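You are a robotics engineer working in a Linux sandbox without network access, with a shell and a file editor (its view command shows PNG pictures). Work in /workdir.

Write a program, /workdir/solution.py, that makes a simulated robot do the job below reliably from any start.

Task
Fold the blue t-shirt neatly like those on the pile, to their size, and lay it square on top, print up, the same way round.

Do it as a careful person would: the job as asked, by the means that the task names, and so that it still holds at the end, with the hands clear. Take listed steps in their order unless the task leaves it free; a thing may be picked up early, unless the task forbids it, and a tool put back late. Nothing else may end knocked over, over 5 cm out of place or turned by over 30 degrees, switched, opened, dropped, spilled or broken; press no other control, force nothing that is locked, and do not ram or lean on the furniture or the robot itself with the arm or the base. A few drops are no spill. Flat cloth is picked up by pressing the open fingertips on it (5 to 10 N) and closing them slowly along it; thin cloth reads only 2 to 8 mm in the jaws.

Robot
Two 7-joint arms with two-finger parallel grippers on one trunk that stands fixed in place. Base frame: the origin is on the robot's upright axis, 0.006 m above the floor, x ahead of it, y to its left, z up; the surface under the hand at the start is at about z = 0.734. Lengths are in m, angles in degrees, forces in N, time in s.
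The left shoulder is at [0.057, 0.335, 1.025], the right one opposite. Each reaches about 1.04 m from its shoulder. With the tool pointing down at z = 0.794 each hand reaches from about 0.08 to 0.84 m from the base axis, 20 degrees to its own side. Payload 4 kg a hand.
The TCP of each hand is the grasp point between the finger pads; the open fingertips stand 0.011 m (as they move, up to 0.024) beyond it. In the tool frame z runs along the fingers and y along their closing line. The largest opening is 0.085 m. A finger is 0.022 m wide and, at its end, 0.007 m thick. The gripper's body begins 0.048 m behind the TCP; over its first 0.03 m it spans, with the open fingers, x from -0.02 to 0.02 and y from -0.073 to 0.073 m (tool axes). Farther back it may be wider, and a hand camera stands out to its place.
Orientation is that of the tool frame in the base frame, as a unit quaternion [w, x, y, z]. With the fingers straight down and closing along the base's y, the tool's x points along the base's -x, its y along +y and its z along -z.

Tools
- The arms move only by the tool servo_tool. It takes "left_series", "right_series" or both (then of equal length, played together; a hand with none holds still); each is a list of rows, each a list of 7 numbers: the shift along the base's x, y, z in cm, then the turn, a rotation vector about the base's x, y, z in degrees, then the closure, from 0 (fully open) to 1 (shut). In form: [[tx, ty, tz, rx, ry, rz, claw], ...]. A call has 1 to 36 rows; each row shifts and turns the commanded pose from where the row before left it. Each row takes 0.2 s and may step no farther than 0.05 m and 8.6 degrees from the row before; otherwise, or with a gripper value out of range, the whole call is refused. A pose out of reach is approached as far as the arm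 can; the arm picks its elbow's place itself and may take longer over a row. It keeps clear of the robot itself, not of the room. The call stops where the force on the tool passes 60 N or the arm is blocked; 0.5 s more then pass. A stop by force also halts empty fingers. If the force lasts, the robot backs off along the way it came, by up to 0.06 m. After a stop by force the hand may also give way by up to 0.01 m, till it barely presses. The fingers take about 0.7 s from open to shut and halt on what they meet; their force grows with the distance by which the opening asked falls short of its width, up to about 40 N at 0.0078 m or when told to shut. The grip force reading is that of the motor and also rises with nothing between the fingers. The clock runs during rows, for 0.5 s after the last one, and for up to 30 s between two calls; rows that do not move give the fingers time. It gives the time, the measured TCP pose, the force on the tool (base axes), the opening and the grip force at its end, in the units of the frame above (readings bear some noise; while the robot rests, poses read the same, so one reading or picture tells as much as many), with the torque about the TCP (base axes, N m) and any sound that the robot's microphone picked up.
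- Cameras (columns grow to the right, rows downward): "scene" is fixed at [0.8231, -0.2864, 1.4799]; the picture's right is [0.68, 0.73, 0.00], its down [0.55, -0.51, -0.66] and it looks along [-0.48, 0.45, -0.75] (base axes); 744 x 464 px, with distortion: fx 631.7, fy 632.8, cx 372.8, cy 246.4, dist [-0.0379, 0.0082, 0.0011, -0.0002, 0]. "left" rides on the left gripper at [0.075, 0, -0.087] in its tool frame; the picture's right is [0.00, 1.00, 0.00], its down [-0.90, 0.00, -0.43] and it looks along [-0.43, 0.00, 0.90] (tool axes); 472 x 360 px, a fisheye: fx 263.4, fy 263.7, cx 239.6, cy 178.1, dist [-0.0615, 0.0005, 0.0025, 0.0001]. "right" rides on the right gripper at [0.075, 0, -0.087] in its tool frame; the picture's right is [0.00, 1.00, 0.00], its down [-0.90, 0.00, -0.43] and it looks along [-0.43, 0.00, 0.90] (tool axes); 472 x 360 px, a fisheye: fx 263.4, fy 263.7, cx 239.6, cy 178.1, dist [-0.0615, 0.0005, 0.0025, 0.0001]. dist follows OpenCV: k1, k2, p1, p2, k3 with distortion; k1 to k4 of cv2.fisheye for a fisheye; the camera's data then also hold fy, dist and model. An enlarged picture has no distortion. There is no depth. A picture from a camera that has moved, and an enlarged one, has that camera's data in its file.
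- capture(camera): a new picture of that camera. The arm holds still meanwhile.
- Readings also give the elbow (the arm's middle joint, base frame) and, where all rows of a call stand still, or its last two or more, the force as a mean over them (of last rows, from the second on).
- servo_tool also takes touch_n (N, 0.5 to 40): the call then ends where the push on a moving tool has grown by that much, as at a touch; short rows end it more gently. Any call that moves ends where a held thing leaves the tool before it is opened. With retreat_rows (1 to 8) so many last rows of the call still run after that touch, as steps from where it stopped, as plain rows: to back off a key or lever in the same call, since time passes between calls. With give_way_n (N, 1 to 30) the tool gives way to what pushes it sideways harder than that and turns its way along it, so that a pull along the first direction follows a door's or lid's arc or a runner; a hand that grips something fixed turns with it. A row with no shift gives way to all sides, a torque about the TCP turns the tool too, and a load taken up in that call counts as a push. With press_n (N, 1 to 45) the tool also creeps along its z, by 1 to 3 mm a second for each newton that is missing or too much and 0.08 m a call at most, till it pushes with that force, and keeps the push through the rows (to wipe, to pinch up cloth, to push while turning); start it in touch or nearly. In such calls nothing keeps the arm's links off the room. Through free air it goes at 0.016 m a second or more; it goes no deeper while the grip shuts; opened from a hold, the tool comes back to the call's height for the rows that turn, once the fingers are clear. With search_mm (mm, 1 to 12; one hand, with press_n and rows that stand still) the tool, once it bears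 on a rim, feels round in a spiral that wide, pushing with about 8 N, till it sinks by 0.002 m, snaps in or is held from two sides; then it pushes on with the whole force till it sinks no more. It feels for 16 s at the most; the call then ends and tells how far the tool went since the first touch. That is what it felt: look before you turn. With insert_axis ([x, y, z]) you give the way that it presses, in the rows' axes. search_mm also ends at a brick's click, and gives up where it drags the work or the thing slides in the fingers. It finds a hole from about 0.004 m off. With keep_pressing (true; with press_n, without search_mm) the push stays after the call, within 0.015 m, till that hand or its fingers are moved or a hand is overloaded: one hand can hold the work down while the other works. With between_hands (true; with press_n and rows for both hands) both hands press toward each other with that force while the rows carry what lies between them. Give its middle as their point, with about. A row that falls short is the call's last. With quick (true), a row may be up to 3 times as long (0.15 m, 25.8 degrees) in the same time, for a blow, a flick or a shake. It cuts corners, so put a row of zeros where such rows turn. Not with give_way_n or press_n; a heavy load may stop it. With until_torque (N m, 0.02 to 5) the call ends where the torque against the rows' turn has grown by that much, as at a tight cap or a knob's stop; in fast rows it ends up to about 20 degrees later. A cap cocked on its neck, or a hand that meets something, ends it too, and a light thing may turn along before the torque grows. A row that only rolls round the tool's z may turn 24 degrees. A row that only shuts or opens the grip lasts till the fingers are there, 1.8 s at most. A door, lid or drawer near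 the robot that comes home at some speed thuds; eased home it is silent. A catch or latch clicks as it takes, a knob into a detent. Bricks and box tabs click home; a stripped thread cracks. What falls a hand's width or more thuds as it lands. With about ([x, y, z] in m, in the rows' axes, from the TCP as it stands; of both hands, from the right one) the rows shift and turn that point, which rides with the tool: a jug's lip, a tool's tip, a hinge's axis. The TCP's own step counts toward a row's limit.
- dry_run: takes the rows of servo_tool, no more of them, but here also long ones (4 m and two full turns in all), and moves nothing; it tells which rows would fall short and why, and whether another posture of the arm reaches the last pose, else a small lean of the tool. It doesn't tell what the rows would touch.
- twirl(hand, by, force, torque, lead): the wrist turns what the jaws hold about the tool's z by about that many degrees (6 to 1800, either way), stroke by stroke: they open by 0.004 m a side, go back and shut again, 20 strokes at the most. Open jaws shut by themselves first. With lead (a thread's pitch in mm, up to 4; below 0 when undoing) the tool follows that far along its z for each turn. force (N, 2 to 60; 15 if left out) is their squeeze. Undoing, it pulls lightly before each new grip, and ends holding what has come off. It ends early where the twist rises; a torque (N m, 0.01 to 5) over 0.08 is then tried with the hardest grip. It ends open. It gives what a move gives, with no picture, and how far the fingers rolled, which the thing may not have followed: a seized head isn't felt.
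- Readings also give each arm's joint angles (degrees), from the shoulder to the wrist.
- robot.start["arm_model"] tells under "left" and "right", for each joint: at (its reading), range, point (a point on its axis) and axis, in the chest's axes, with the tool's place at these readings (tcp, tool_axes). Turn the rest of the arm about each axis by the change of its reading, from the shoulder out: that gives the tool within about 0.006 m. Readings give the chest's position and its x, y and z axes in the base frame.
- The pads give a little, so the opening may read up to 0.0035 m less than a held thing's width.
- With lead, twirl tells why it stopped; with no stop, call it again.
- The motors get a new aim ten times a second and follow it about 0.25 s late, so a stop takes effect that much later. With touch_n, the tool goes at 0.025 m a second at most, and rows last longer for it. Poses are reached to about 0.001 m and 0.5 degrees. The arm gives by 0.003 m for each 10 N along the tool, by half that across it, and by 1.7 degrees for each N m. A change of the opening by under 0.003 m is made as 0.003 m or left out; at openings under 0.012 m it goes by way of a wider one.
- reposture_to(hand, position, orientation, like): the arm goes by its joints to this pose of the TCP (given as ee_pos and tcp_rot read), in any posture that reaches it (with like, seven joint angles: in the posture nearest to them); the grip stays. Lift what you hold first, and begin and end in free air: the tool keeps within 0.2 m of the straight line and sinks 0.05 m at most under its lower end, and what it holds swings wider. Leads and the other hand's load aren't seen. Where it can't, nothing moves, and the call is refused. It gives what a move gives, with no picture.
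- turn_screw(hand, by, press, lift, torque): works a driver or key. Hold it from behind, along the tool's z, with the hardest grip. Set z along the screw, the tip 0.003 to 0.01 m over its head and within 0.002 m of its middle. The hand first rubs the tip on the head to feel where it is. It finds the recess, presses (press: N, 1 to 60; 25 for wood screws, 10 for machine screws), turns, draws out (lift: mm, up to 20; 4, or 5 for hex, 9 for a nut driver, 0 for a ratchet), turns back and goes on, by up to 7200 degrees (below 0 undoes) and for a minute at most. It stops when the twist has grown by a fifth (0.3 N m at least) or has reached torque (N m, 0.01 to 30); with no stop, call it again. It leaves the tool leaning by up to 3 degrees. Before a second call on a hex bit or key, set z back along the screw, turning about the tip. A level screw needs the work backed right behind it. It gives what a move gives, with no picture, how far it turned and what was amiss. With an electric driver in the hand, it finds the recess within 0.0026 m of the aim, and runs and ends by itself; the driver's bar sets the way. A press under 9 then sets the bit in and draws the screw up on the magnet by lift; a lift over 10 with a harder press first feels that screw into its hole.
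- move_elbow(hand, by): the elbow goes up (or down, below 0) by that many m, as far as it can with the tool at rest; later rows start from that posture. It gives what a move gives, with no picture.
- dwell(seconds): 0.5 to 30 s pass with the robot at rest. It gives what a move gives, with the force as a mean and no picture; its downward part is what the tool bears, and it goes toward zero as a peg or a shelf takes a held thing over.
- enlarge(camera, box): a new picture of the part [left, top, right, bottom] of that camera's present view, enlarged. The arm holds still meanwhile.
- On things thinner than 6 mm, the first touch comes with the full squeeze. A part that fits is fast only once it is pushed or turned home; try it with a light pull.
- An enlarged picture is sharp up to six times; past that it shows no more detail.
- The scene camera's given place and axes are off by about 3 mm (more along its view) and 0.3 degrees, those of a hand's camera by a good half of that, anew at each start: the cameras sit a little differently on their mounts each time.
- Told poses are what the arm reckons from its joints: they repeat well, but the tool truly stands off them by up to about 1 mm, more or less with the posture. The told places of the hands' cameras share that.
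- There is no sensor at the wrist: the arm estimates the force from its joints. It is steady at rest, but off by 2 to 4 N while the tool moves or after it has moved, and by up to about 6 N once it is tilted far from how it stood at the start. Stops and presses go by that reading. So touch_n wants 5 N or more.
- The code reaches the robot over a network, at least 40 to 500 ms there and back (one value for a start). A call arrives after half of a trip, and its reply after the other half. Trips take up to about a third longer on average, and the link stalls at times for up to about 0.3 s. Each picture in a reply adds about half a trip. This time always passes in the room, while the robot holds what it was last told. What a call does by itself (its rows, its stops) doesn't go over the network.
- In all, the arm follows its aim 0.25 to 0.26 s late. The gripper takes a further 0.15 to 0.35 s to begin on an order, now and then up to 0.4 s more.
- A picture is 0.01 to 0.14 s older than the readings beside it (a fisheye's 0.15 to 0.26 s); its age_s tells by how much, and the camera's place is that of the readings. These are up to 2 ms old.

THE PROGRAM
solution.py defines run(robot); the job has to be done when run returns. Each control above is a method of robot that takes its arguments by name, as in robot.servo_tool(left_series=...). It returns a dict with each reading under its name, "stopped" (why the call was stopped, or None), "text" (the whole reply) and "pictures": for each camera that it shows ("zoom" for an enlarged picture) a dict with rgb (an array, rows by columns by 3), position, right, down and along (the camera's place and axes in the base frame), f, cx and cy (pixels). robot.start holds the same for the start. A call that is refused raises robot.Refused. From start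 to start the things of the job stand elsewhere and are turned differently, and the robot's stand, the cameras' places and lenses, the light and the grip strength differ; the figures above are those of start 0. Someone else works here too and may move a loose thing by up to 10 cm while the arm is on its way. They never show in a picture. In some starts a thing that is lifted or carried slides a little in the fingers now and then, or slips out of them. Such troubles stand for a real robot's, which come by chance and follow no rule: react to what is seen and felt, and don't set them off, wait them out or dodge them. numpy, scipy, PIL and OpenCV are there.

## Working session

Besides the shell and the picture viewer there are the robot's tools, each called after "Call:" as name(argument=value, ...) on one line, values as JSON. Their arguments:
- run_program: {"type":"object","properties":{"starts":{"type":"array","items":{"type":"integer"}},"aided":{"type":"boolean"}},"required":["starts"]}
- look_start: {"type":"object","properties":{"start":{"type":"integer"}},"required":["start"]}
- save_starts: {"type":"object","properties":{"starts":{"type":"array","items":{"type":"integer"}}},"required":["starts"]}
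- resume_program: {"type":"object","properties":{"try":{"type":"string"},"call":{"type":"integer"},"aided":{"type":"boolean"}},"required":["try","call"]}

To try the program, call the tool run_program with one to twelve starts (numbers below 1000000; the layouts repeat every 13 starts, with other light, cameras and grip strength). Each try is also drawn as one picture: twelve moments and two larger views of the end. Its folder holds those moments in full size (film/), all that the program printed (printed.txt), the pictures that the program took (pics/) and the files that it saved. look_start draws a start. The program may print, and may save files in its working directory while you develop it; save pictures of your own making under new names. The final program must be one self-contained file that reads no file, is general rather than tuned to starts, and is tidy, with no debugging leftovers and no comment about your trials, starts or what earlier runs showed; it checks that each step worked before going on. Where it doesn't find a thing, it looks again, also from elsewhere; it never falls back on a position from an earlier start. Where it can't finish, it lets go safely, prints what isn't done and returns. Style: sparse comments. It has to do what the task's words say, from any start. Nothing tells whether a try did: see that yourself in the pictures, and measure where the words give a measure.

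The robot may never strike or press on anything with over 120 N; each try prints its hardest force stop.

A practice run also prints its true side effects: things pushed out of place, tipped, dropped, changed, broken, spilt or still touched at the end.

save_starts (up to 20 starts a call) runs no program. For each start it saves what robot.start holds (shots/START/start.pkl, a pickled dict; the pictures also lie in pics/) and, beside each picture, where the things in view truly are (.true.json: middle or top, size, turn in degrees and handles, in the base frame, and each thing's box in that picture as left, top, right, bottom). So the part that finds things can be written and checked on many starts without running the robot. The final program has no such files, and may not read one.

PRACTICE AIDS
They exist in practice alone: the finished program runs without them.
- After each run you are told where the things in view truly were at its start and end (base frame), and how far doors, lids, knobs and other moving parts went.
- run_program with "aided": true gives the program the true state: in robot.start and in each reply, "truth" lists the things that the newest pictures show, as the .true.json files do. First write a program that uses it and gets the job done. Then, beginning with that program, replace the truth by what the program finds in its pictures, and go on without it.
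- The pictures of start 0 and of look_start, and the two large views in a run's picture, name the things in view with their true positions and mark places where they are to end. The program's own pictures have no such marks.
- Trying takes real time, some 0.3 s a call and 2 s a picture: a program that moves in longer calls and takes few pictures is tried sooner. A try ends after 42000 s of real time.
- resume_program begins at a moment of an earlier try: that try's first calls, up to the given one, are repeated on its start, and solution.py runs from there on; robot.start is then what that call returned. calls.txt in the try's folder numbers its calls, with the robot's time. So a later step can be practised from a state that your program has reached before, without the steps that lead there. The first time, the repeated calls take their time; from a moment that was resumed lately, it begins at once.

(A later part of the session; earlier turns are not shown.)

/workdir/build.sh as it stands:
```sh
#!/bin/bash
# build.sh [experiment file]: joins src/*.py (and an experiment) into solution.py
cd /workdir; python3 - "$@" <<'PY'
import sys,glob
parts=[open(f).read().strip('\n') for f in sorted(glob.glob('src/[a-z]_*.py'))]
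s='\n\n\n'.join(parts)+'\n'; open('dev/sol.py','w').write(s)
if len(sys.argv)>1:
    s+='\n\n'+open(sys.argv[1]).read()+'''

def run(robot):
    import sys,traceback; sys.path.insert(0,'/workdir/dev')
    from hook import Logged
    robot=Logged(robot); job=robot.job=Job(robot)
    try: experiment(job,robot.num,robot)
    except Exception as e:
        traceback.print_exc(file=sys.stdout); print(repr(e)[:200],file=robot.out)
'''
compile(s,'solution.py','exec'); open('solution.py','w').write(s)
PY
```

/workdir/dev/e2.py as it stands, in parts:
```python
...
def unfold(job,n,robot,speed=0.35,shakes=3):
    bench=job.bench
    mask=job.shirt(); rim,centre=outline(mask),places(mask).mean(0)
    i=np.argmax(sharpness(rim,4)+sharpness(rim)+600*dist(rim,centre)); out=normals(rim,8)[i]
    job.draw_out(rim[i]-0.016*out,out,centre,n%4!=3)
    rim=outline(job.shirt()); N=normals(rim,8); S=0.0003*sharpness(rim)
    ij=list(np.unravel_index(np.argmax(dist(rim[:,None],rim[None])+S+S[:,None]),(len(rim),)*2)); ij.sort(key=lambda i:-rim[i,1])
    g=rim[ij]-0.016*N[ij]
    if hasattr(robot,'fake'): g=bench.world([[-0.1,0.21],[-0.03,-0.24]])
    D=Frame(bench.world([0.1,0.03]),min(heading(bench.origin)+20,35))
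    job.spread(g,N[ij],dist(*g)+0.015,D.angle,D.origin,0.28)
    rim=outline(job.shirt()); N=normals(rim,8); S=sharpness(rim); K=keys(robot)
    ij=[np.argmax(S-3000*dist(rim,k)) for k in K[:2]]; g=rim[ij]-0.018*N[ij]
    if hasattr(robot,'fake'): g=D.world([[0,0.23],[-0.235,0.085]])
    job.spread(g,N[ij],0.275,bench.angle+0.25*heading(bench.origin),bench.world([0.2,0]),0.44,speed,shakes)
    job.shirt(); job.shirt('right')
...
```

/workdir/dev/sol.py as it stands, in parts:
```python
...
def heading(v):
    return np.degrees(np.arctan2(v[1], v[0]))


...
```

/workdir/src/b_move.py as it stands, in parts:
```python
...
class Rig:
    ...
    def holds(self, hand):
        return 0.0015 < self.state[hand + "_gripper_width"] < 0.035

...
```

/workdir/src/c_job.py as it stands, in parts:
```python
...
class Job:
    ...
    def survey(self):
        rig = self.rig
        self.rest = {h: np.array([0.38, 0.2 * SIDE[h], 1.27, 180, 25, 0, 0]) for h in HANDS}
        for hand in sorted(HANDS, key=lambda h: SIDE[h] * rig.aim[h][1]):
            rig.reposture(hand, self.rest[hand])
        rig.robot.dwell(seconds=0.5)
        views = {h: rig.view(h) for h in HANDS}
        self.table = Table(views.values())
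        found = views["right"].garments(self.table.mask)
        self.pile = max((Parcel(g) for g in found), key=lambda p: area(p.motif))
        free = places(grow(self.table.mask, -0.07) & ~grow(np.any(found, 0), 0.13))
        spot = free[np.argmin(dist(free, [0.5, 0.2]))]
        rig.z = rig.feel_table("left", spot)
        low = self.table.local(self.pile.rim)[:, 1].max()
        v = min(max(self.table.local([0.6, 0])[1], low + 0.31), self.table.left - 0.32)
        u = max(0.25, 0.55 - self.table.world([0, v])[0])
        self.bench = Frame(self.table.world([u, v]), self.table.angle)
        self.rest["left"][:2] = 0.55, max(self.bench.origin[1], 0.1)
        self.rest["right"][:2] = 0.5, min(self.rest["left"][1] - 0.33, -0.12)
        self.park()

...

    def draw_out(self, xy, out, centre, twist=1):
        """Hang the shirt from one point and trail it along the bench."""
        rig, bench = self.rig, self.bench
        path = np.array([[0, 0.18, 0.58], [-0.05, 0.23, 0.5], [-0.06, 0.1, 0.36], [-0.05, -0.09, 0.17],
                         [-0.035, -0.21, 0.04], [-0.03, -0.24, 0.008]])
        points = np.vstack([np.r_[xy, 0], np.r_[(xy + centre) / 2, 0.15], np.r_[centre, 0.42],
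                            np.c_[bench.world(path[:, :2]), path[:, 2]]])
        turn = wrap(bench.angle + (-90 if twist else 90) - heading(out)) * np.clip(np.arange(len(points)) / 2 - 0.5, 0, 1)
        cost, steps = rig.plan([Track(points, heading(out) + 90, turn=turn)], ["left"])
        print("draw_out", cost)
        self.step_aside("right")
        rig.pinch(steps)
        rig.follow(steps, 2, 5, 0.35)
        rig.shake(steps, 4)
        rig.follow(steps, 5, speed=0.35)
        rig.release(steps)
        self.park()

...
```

Call:
run_program(starts=[0,1,2,3,4,5,6,7,8,9,10,11], aided=true)

```text
start 0: the program ran to its end; ended at 128 s after 44 calls; force stops 0; side effects: none; picture: runs/008_start0/film.png
truly, at the start (base frame, m): blue t-shirt middle [0.675, 0.111, 0.76], its own corners (two of the hem, then the upper outer ends) [[0.691, 0.1, 0.735], [0.672, 0.165, 0.735], [0.66, 0.205, 0.739], [0.721, 0.024, 0.735]], the middle of its top edge [0.703, 0.223, 0.735], 24% lying open; folded blue t-shirt middle [0.559, -0.164, 0.765], turned -96.0 degrees; folded blue t-shirt middle [0.569, -0.164, 0.744], turned -99.0 degrees
truly, at the end (base frame, m): blue t-shirt middle [0.64, 0.26, 0.74], its own corners (two of the hem, then the upper outer ends) [[0.852, 0.415, 0.745], [0.881, 0.171, 0.746], [0.522, 0.088, 0.75], [0.566, 0.392, 0.735]], the middle of its top edge [0.439, 0.233, 0.736], 82% lying open; folded blue t-shirt middle [0.569, -0.164, 0.744], turned -99.0 degrees; folded blue t-shirt middle [0.559, -0.164, 0.765], turned -96.0 degrees
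Slipped('the cloth is not in the fingers')

start 1: the program ran to its end; ended at 68 s after 24 calls; force stops 0; side effects: shop shirt is still touched; picture: runs/008_start1/film.png
truly, at the start (base frame, m): blue t-shirt middle [0.441, -0.018, 0.773], its own corners (two of the hem, then the upper outer ends) [[0.459, -0.025, 0.749], [0.426, 0.033, 0.749], [0.405, 0.069, 0.753], [0.506, -0.093, 0.748]], the middle of its top edge [0.443, 0.097, 0.749], 24% lying open; folded blue t-shirt middle [0.444, -0.384, 0.779], turned -92.0 degrees; folded blue t-shirt middle [0.455, -0.381, 0.758], turned -95.0 degrees
truly, at the end (base frame, m): blue t-shirt middle [0.496, -0.003, 0.762], its own corners (two of the hem, then the upper outer ends) [[0.469, 0.23, 0.751], [0.495, 0.172, 0.753], [0.481, -0.106, 0.749], [0.447, -0.025, 0.751]], the middle of its top edge [0.504, -0.2, 0.752], 36% lying open; folded blue t-shirt middle [0.455, -0.381, 0.758], turned -95.0 degrees; folded blue t-shirt middle [0.444, -0.384, 0.779], turned -92.0 degrees
Slipped('the cloth is not in the fingers')

start 2: the program ran to its end; ended at 77 s after 26 calls; force stops 0; side effects: shop shirt is still touched; picture: runs/008_start2/film.png
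truly, at the start (base frame, m): blue t-shirt middle [0.603, -0.016, 0.765], its own corners (two of the hem, then the upper outer ends) [[0.618, -0.027, 0.74], [0.603, 0.038, 0.74], [0.593, 0.079, 0.744], [0.644, -0.106, 0.74]], the middle of its top edge [0.637, 0.094, 0.741], 24% lying open; folded blue t-shirt middle [0.52, -0.366, 0.77], turned -96.0 degrees; folded blue t-shirt middle [0.53, -0.364, 0.749], turned -99.0 degrees
truly, at the end (base frame, m): blue t-shirt middle [0.529, 0.006, 0.756], its own corners (two of the hem, then the upper outer ends) [[0.527, 0.244, 0.745], [0.5, 0.133, 0.741], [0.554, -0.041, 0.74], [0.463, 0.04, 0.74]], the middle of its top edge [0.522, -0.18, 0.742], 35% lying open; folded blue t-shirt middle [0.53, -0.364, 0.749], turned -99.0 degrees; folded blue t-shirt middle [0.52, -0.366, 0.77], turned -96.0 degrees
Slipped('the cloth is not in the fingers')

start 3: the program ran to its end; ended at 62 s after 22 calls; force stops 0; side effects: shop shirt is still touched; picture: runs/008_start3/film.png
truly, at the start (base frame, m): blue t-shirt middle [0.636, 0.013, 0.772], its own corners (two of the hem, then the upper outer ends) [[0.654, 0.005, 0.747], [0.624, 0.065, 0.747], [0.604, 0.102, 0.751], [0.697, -0.065, 0.747]], the middle of its top edge [0.644, 0.128, 0.747], 24% lying open; folded blue t-shirt middle [0.563, -0.295, 0.777], turned -69.0 degrees; folded blue t-shirt middle [0.57, -0.291, 0.756], turned -71.0 degrees
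truly, at the end (base frame, m): blue t-shirt middle [0.566, 0.055, 0.759], its own corners (two of the hem, then the upper outer ends) [[0.622, 0.26, 0.748], [0.597, 0.243, 0.758], [0.491, 0.038, 0.768], [0.566, 0.12, 0.779]], the middle of its top edge [0.555, -0.097, 0.763], 35% lying open; folded blue t-shirt middle [0.57, -0.291, 0.756], turned -71.0 degrees; folded blue t-shirt middle [0.563, -0.295, 0.777], turned -69.0 degrees
Slipped('the cloth is not in the fingers')

start 4: the program ran to its end; ended at 146 s after 52 calls; force stops 0; side effects: shop shirt is still touched; picture: runs/008_start4/film.png
truly, at the start (base frame, m): blue t-shirt middle [0.605, 0.076, 0.769], its own corners (two of the hem, then the upper outer ends) [[0.622, 0.07, 0.745], [0.587, 0.126, 0.745], [0.565, 0.162, 0.749], [0.672, 0.004, 0.745]], the middle of its top edge [0.602, 0.191, 0.745], 24% lying open; folded blue t-shirt middle [0.579, -0.268, 0.775], turned -117.0 degrees; folded blue t-shirt middle [0.588, -0.265, 0.754], turned -119.0 degrees
truly, at the end (base frame, m): blue t-shirt middle [0.588, 0.197, 0.751], its own corners (two of the hem, then the upper outer ends) [[0.813, 0.297, 0.759], [0.761, 0.08, 0.756], [0.455, 0.208, 0.764], [0.536, 0.351, 0.745]], the middle of its top edge [0.388, 0.178, 0.745], 61% lying open
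Slipped('the cloth is not in the fingers')

start 5: the program ran to its end; ended at 136 s after 53 calls; force stops 0; side effects: shop shirt is still touched; picture: runs/008_start5/film.png
truly, at the start (base frame, m): blue t-shirt middle [0.525, 0.005, 0.766], its own corners (two of the hem, then the upper outer ends) [[0.542, -0.004, 0.741], [0.516, 0.058, 0.741], [0.5, 0.097, 0.745], [0.581, -0.077, 0.741]], the middle of its top edge [0.541, 0.119, 0.741], 24% lying open; folded blue t-shirt middle [0.418, -0.421, 0.771], turned -87.0 degrees; folded blue t-shirt middle [0.431, -0.411, 0.75], turned -90.0 degrees
truly, at the end (base frame, m): blue t-shirt middle [0.589, 0.027, 0.746], its own corners (two of the hem, then the upper outer ends) [[0.828, 0.108, 0.759], [0.793, -0.009, 0.743], [0.448, 0.063, 0.746], [0.481, 0.127, 0.757]], the middle of its top edge [0.387, 0.006, 0.742], 64% lying open
Slipped('the cloth is not in the fingers')

start 6: the program ran to its end; ended at 94 s after 33 calls; force stops 0; side effects: shop shirt is still touched; picture: runs/008_start6/film.png
truly, at the start (base frame, m): blue t-shirt middle [0.589, -0.128, 0.765], its own corners (two of the hem, then the upper outer ends) [[0.602, -0.142, 0.741], [0.598, -0.075, 0.741], [0.595, -0.033, 0.745], [0.614, -0.223, 0.74]], the middle of its top edge [0.641, -0.025, 0.741], 24% lying open; folded blue t-shirt middle [0.52, -0.376, 0.771], turned -87.0 degrees; folded blue t-shirt middle [0.532, -0.367, 0.75], turned -90.0 degrees
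truly, at the end (base frame, m): blue t-shirt middle [0.649, 0.0, 0.747], its own corners (two of the hem, then the upper outer ends) [[0.606, 0.28, 0.757], [0.456, 0.043, 0.751], [0.647, -0.211, 0.744], [0.536, -0.047, 0.747]], the middle of its top edge [0.773, -0.14, 0.757], 58% lying open; folded blue t-shirt middle [0.532, -0.367, 0.75], turned -90.0 degrees; folded blue t-shirt middle [0.52, -0.376, 0.771], turned -87.0 degrees
Slipped('the cloth is not in the fingers')

start 7: the program ran to its end; ended at 77 s after 24 calls; force stops 0; side effects: shop shirt is still touched; picture: runs/008_start7/film.png
truly, at the start (base frame, m): blue t-shirt middle [0.629, 0.029, 0.763], its own corners (two of the hem, then the upper outer ends) [[0.642, 0.015, 0.739], [0.638, 0.082, 0.739], [0.634, 0.124, 0.743], [0.656, -0.066, 0.738]], the middle of its top edge [0.68, 0.132, 0.739], 24% lying open; folded blue t-shirt middle [0.611, -0.261, 0.769], turned -114.0 degrees; folded blue t-shirt middle [0.621, -0.258, 0.748], turned -117.0 degrees
truly, at the end (base frame, m): blue t-shirt middle [0.657, 0.038, 0.751], its own corners (two of the hem, then the upper outer ends) [[0.673, 0.212, 0.74], [0.668, 0.223, 0.748], [0.587, 0.038, 0.761], [0.72, 0.089, 0.745]], the middle of its top edge [0.662, -0.078, 0.748], 32% lying open; folded blue t-shirt middle [0.621, -0.258, 0.748], turned -117.0 degrees; folded blue t-shirt middle [0.611, -0.261, 0.769], turned -114.0 degrees
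Slipped('the cloth is not in the fingers')

start 8: the program ran to its end; ended at 140 s after 46 calls; force stops 0; side effects: none; picture: runs/008_start8/film.png
truly, at the start (base frame, m): blue t-shirt middle [0.67, 0.009, 0.76], its own corners (two of the hem, then the upper outer ends) [[0.686, -0.001, 0.736], [0.664, 0.063, 0.736], [0.65, 0.102, 0.74], [0.72, -0.076, 0.735]], the middle of its top edge [0.693, 0.122, 0.736], 24% lying open; folded blue t-shirt middle [0.663, -0.336, 0.766], turned -80.0 degrees; folded blue t-shirt middle [0.674, -0.324, 0.744], turned -82.0 degrees
truly, at the end (base frame, m): blue t-shirt middle [0.676, 0.095, 0.74], its own corners (two of the hem, then the upper outer ends) [[0.925, 0.198, 0.736], [0.875, -0.055, 0.75], [0.527, -0.108, 0.742], [0.644, 0.225, 0.735]], the middle of its top edge [0.476, 0.134, 0.738], 77% lying open; folded blue t-shirt middle [0.674, -0.324, 0.744], turned -82.0 degrees; folded blue t-shirt middle [0.663, -0.336, 0.766], turned -80.0 degrees
Slipped('the cloth is not in the fingers')

start 9: the program ran to its end; ended at 70 s after 25 calls; force stops 0; side effects: shop shirt is still touched; picture: runs/008_start9/film.png
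truly, at the start (base frame, m): blue t-shirt middle [0.622, 0.173, 0.77], its own corners (two of the hem, then the upper outer ends) [[0.641, 0.175, 0.745], [0.583, 0.21, 0.745], [0.547, 0.231, 0.749], [0.715, 0.14, 0.745]], the middle of its top edge [0.567, 0.273, 0.745], 24% lying open; folded blue t-shirt middle [0.616, -0.202, 0.775], turned -84.0 degrees; folded blue t-shirt middle [0.625, -0.198, 0.754], turned -86.0 degrees
truly, at the end (base frame, m): blue t-shirt middle [0.537, 0.16, 0.76], its own corners (two of the hem, then the upper outer ends) [[0.461, 0.393, 0.745], [0.535, 0.313, 0.746], [0.561, 0.091, 0.746], [0.482, 0.165, 0.745]], the middle of its top edge [0.571, -0.027, 0.745], 36% lying open; folded blue t-shirt middle [0.625, -0.198, 0.754], turned -86.0 degrees; folded blue t-shirt middle [0.616, -0.202, 0.775], turned -84.0 degrees
Slipped('the cloth is not in the fingers')

start 10: the program ran to its end; ended at 66 s after 23 calls; force stops 0; side effects: shop shirt is still touched; picture: runs/008_start10/film.png
truly, at the start (base frame, m): blue t-shirt middle [0.626, -0.236, 0.773], its own corners (two of the hem, then the upper outer ends) [[0.644, -0.235, 0.749], [0.59, -0.197, 0.749], [0.555, -0.173, 0.753], [0.716, -0.276, 0.749]], the middle of its top edge [0.578, -0.132, 0.749], 24% lying open
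truly, at the end (base frame, m): blue t-shirt middle [0.572, -0.032, 0.762], its own corners (two of the hem, then the upper outer ends) [[0.502, 0.197, 0.748], [0.559, 0.1, 0.749], [0.599, -0.102, 0.749], [0.552, -0.015, 0.755]], the middle of its top edge [0.588, -0.228, 0.749], 37% lying open; blue ink jar middle [0.471, 0.633, 0.768], turned -87.0 degrees; green ink jar middle [0.541, 0.636, 0.768], turned -87.0 degrees; folded blue t-shirt middle [0.648, -0.674, 0.758], turned -65.0 degrees; folded blue t-shirt middle [0.642, -0.68, 0.779], turned -62.0 degrees; red ink jar middle [0.611, 0.639, 0.768], turned -87.0 degrees
Slipped('the cloth is not in the fingers')

start 11: the program ran to its end; ended at 68 s after 23 calls; force stops 0; side effects: shop shirt is still touched; picture: runs/008_start11/film.png
truly, at the start (base frame, m): blue t-shirt middle [0.622, -0.132, 0.757], its own corners (two of the hem, then the upper outer ends) [[0.639, -0.139, 0.732], [0.605, -0.081, 0.732], [0.583, -0.045, 0.736], [0.688, -0.205, 0.732]], the middle of its top edge [0.621, -0.017, 0.732], 24% lying open; folded blue t-shirt middle [0.56, -0.452, 0.762], turned -71.0 degrees; folded blue t-shirt middle [0.568, -0.447, 0.741], turned -73.0 degrees
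truly, at the end (base frame, m): blue t-shirt middle [0.551, -0.104, 0.741], its own corners (two of the hem, then the upper outer ends) [[0.58, 0.11, 0.733], [0.588, 0.083, 0.743], [0.493, -0.114, 0.756], [0.664, -0.039, 0.745]], the middle of its top edge [0.55, -0.237, 0.741], 39% lying open; folded blue t-shirt middle [0.568, -0.447, 0.741], turned -73.0 degrees; folded blue t-shirt middle [0.56, -0.452, 0.762], turned -71.0 degrees
Slipped('the cloth is not in the fingers')
```

```bash
cd /workdir; for i in 0 1 2 3 4 5 6 7 8 9 10 11; do echo -n "$i: "; grep '^#' runs/008_start$i/log.txt | tail -1 | cut -c1-170; echo -n "    "; grep 'pinch t' runs/008_start$i/log.txt | grep -o 'w-\?[0-9.]* g[0-9]*' | grep -v 'w[34][0-9]\.' | tr '\n' ','; echo; done; grep -h ' t=\|^[a-z]' runs/008_start5/log.txt | sed -n 14,28p | cut -c1-150
python3 dev/top.py 4 450 $(for i in 0 4 5 8; do ls runs/008_start$i/caps/*left.png | sed -n 3,6p; done) 
```

```text
0: #44 fold/pinch t=128.2 real=574 L[0.551 0.006 0.76 ] F[0 0 0] w0.0 g32 e-0.31 
    w3.5 g10,w3.2 g11,w3.2 g12,w3.2 g9,w2.4 g6,w0.0 g32,
1: #24 unfold/spread/pinch t=67.7 real=262 L[0.459 0.229 0.774] F[1 0 3] w0.0 g20 R[ 0.511 -0.221  0.773] F[0 1 2] w3.5 g8 e-0.33 
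    w4.3 g6,w0.0 g20,w3.5 g8,
2: #26 unfold/spread/pinch t=77.3 real=322 L[0.503 0.254 0.766] F[-2 -2  0] w0.0 g32 R[ 0.521 -0.2    0.765] F[-1  0  0] w4.0 g10 e-0.26 
    w4.0 g16,w0.0 g32,w4.0 g10,
3: #22 unfold/spread/pinch t=62.1 real=287 L[0.54  0.363 0.772] F[ 0 -1  0] w0.0 g18 R[ 0.555 -0.091  0.776] F[ 2 -2  5] w6.4 g16 e-0.23 
    w4.5 g9,w0.0 g18,w6.4 g16,
4: #52 fold/pinch t=146.3 real=616 L[0.467 0.376 0.769] F[0 0 0] w0.0 g28 R[0.748 0.269 0.77 ] F[ 2 -3  2] w4.4 g8 e-0.12 
    w3.1 g39,w2.7 g6,w2.7 g39,w2.4 g39,w2.4 g39,w4.4 g2,w4.1 g10,w0.0 g28,w4.4 g8,
5: #53 fold/pinch t=136.2 real=623 L[0.477 0.234 0.766] F[0 0 0] w0.0 g24 R[0.748 0.119 0.769] F[-4  0  2] w2.0 g29 e-0.07 
    w4.4 g8,w3.6 g8,w4.0 g8,w3.6 g4,w2.8 g12,w2.0 g29,w4.0 g8,w0.0 g24,w2.0 g29,
6: #33 unfold/spread/pinch t=93.8 real=449 L[0.606 0.267 0.765] F[ 0 -1  2] w3.6 g43 R[0.447 0.042 0.765] F[1 0 1] w1.1 g44 e-0.11 
    w4.4 g5,w3.2 g43,w3.6 g10,w3.6 g43,w1.1 g44,
7: #24 unfold/spread/pinch t=76.5 real=349 L[0.613 0.379 0.763] F[1 2 1] w0.0 g36 R[ 0.662 -0.074  0.769] F[-1 -1  8] w4.4 g44 e-0.25 
    w4.4 g10,w0.0 g36,w4.4 g44,
8: #46 fold/pinch t=140.1 real=595 L[ 0.537 -0.145  0.76 ] F[-1  0  0] w0.0 g32 e-0.34 
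    w4.4 g8,w3.2 g14,w3.6 g12,w4.4 g6,w2.0 g6,w0.0 g32,
9: #25 unfold/spread/pinch t=69.7 real=282 L[0.458 0.4   0.77 ] F[ 0 -1  0] w0.0 g18 R[ 0.577 -0.038  0.77 ] F[ 0 -1  0] w4.0 g25 e-0.17 
    w5.3 g5,w0.0 g18,w4.0 g25,
10: #23 unfold/spread/pinch t=66.1 real=299 L[0.508 0.206 0.774] F[-1  0  2] w0.0 g25 R[ 0.6   -0.239  0.774] F[ 1 -1 -1] w4.4 g10 e-0.36 
    w4.0 g33,w0.0 g25,w4.4 g10,
11: #23 unfold/spread/pinch t=67.5 real=295 L[0.52  0.219 0.757] F[ 0 -1  0] w0.0 g17 R[ 0.548 -0.235  0.761] F[ 0 -1  7] w8.4 g20 e-0.29 
    w4.5 g8,w0.0 g17,w8.4 g20,
#16 unfold/draw_out/follow t=46.3 real=102 L[0.57  0.187 1.341] F[-1  1 -3] w4.4 g8 e-0.33 
#17 unfold/draw_out/shake/raise_elbow/reposture t=48.9 real=130 L[0.569 0.187 1.341] F[ 0  0 -2] w4.4 g8 e-0.33 
#18 unfold/draw_out/shake t=52.5 real=180 L[0.569 0.186 1.34 ] F[-2  2 -2] w4.4 g8 e-0.33 
#19 unfold/draw_out/follow t=55.7 real=240 L[ 0.503 -0.228  0.773] F[-1  1  1] w4.4 g8 e-0.33 
#20 unfold/draw_out/release t=57.9 real=258 L[ 0.501 -0.227  0.911] F[ 0  1 -2] w30.4 g0 e-0.33 
#21 unfold/draw_out/park t=60.2 real=260 L[0.55  0.102 1.27 ] F[-2  2  0] w85.2 g0 R[ 0.501 -0.23   1.27 ] F[-1  0  1] w85.2 g0 e-0.32 
#22 unfold/draw_out/park/raise_elbow/reposture t=63.1 real=262 L[0.55 0.1  1.27] F[-1  2 -1] w85.2 g0 e-0.32 
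spread 10.494630702691097 ['left', 'right']
#24 unfold/spread/pinch t=66.3 real=266 L[0.486 0.224 0.904] F[0 1 0] w42.8 g0 R[ 0.505 -0.231  0.905] F[-1  0  2] w42.8 g0 e-0.37 
#25 unfold/spread/pinch/raise_elbow/reposture t=68.5 real=267 R[ 0.505 -0.231  0.905] F[-1  1  1] w42.8 g0 e-0.29 
#26 unfold/spread/pinch t=72.1 real=298 L[0.486 0.224 0.765] F[0 2 0] w3.6 g8 R[ 0.505 -0.231  0.765] F[-2 -1  1] w4.0 g8 e-0.28 
#27 unfold/spread/follow t=74.6 real=330 L[0.378 0.164 1.154] F[-2  1  1] w3.6 g9 R[ 0.54  -0.275  1.154] F[-3  1  1] w4.0 g9 e-0.32 
#28 unfold/spread/shake t=77.1 real=356 L[0.378 0.164 1.154] F[-1  1 -2] w3.6 g9 R[ 0.54  -0.275  1.155] F[-1  0  0] w4.0 g8 e-0.33 
#30 unfold/spread/follow t=80.5 real=391 L[0.595 0.246 0.773] F[0 0 0] w3.6 g9 R[ 0.746 -0.197  0.772] F[ 0  0 -1] w4.0 g8 e-0.25 
#31 unfold/spread/release t=83.1 real=408 L[0.583 0.243 0.912] F[0 2 0] w29.6 g0 R[ 0.735 -0.2    0.91 ] F[-2 -1  0] w30.0 g0 e-0.30 
```

View /workdir/v/m.png

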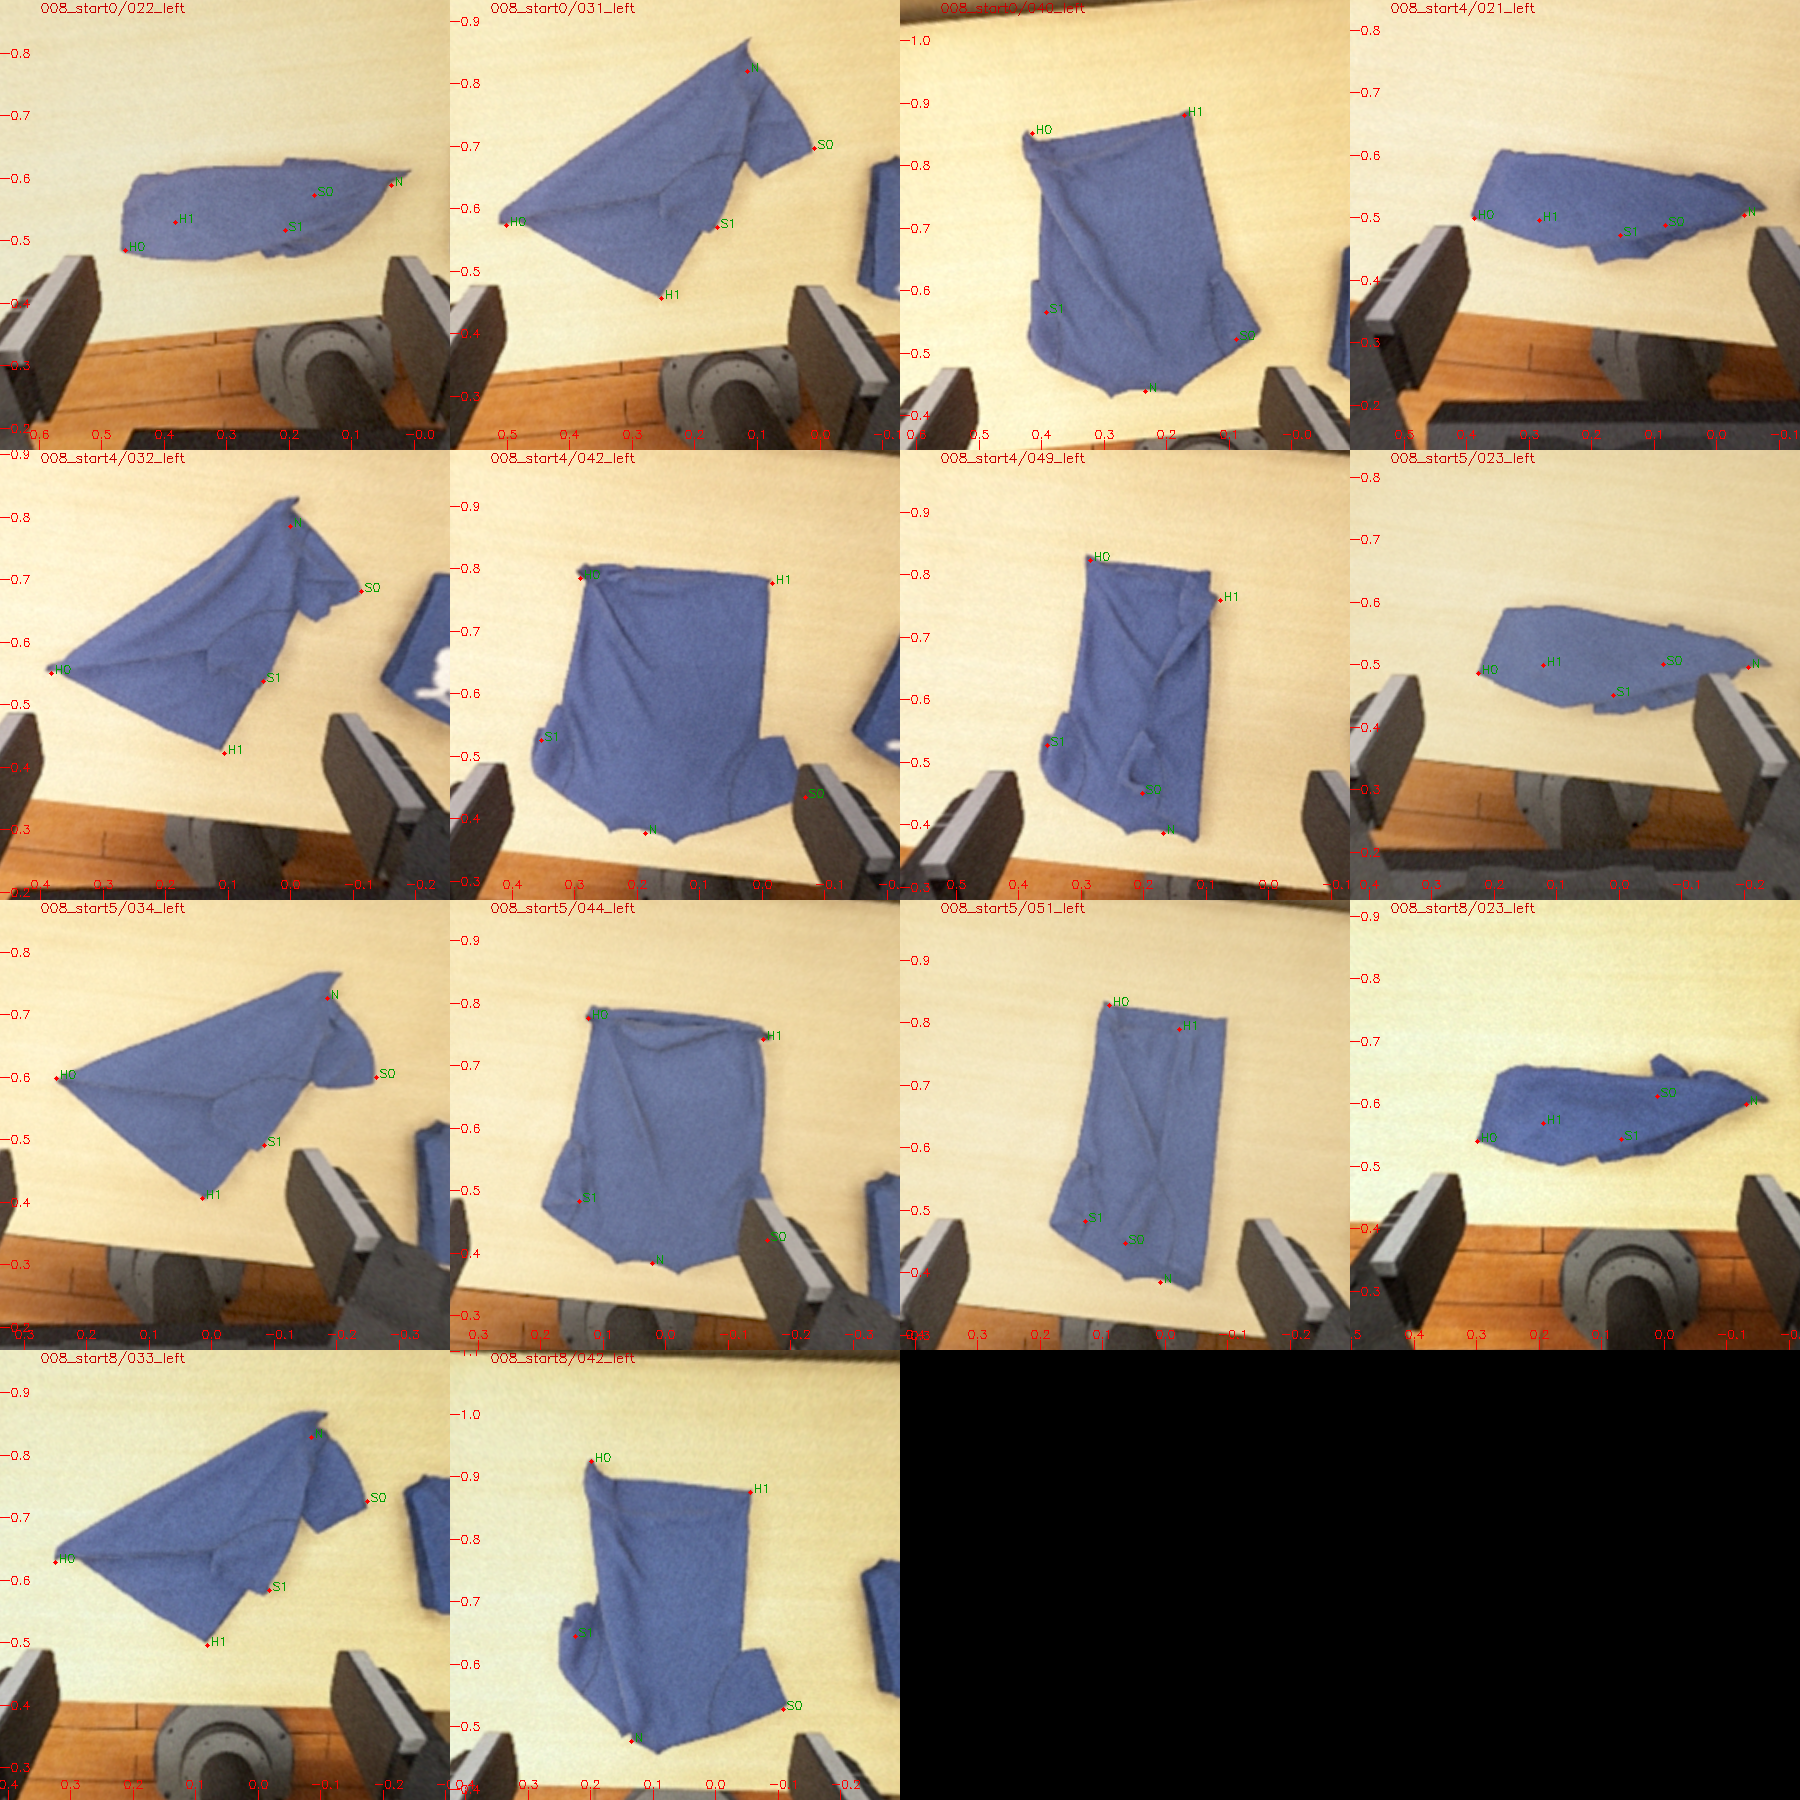

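```bash
cd /workdir && H=0.3 python3 dev/top.py 4 400 $(for i in 1 2 3 7 9 10 11 6; do ls runs/008_start$i/caps/*left.png | tail -1; done); for i in 1 2 9 10; do grep -A1 '^#10' runs/008_start$i/log.txt | tail -1;  grep 'pinch t' runs/008_start$i/log.txt | tail -1 | cut -c1-100; done; tail -3 runs/008_start1/calls.txt | cut -c1-600
```

```text
0.748 [0.55  0.017]
#24 unfold/spread/pinch t=67.7 real=262 L[0.459 0.229 0.774] F[1 0 3] w0.0 g20 R[ 0.511 -0.221  0.77
0.7398 [0.578 0.035]
#26 unfold/spread/pinch t=77.3 real=322 L[0.503 0.254 0.766] F[-2 -2  0] w0.0 g32 R[ 0.521 -0.2    0
0.7444 [0.58  0.204]
#25 unfold/spread/pinch t=69.7 real=282 L[0.458 0.4   0.77 ] F[ 0 -1  0] w0.0 g18 R[ 0.577 -0.038  0
0.7481 [0.618 0.001]
#23 unfold/spread/pinch t=66.1 real=299 L[0.508 0.206 0.774] F[-1  0  2] w0.0 g25 R[ 0.6   -0.239  0
22 62.4 s capture
23 64.8 s servo_tool
24 67.7 s servo_tool
```

View /workdir/v/m.png

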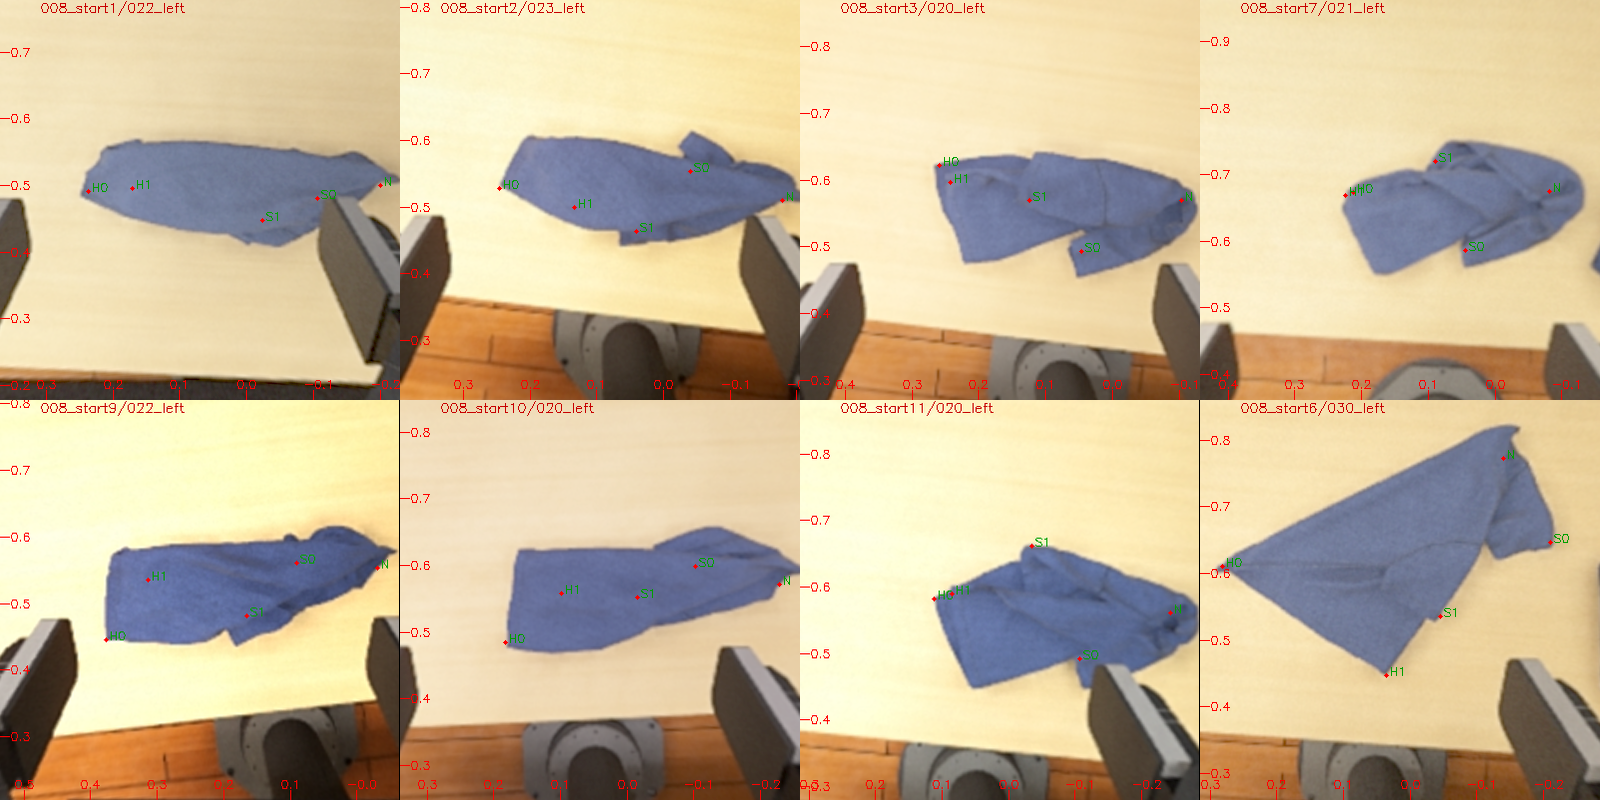

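```bash
cd /workdir && sed -i "s/hasattr(robot,'fake')/'fake' in vars(robot)/; s/,n%4!=3)/)/" dev/e2.py && sed -i 's/return 0.0015 < self/return 0.0007 < self/' src/b_move.py && python3 - <<'E'
s=open('src/c_job.py').read()
s=s.replace('''        self.rest["left"][:2] = 0.55, max(self.bench.origin[1], 0.1)
''','''        self.rest["left"][:2] = 0.49, max(self.bench.origin[1], 0.08)
        self.rest["left"][4] = 33 + heading([0.63, self.bench.origin[0] - 0.78])
''').replace("centre, twist=1):","centre):").replace("+ (-90 if twist else 90) -","- 90 -")
open('src/c_job.py','w').write(s)
E
./build.sh dev/e2.py && python3 dev/mock.py | cut -c1-130 | grep  'LIM\|CLO\|Err'
```

```text
(no output)
```

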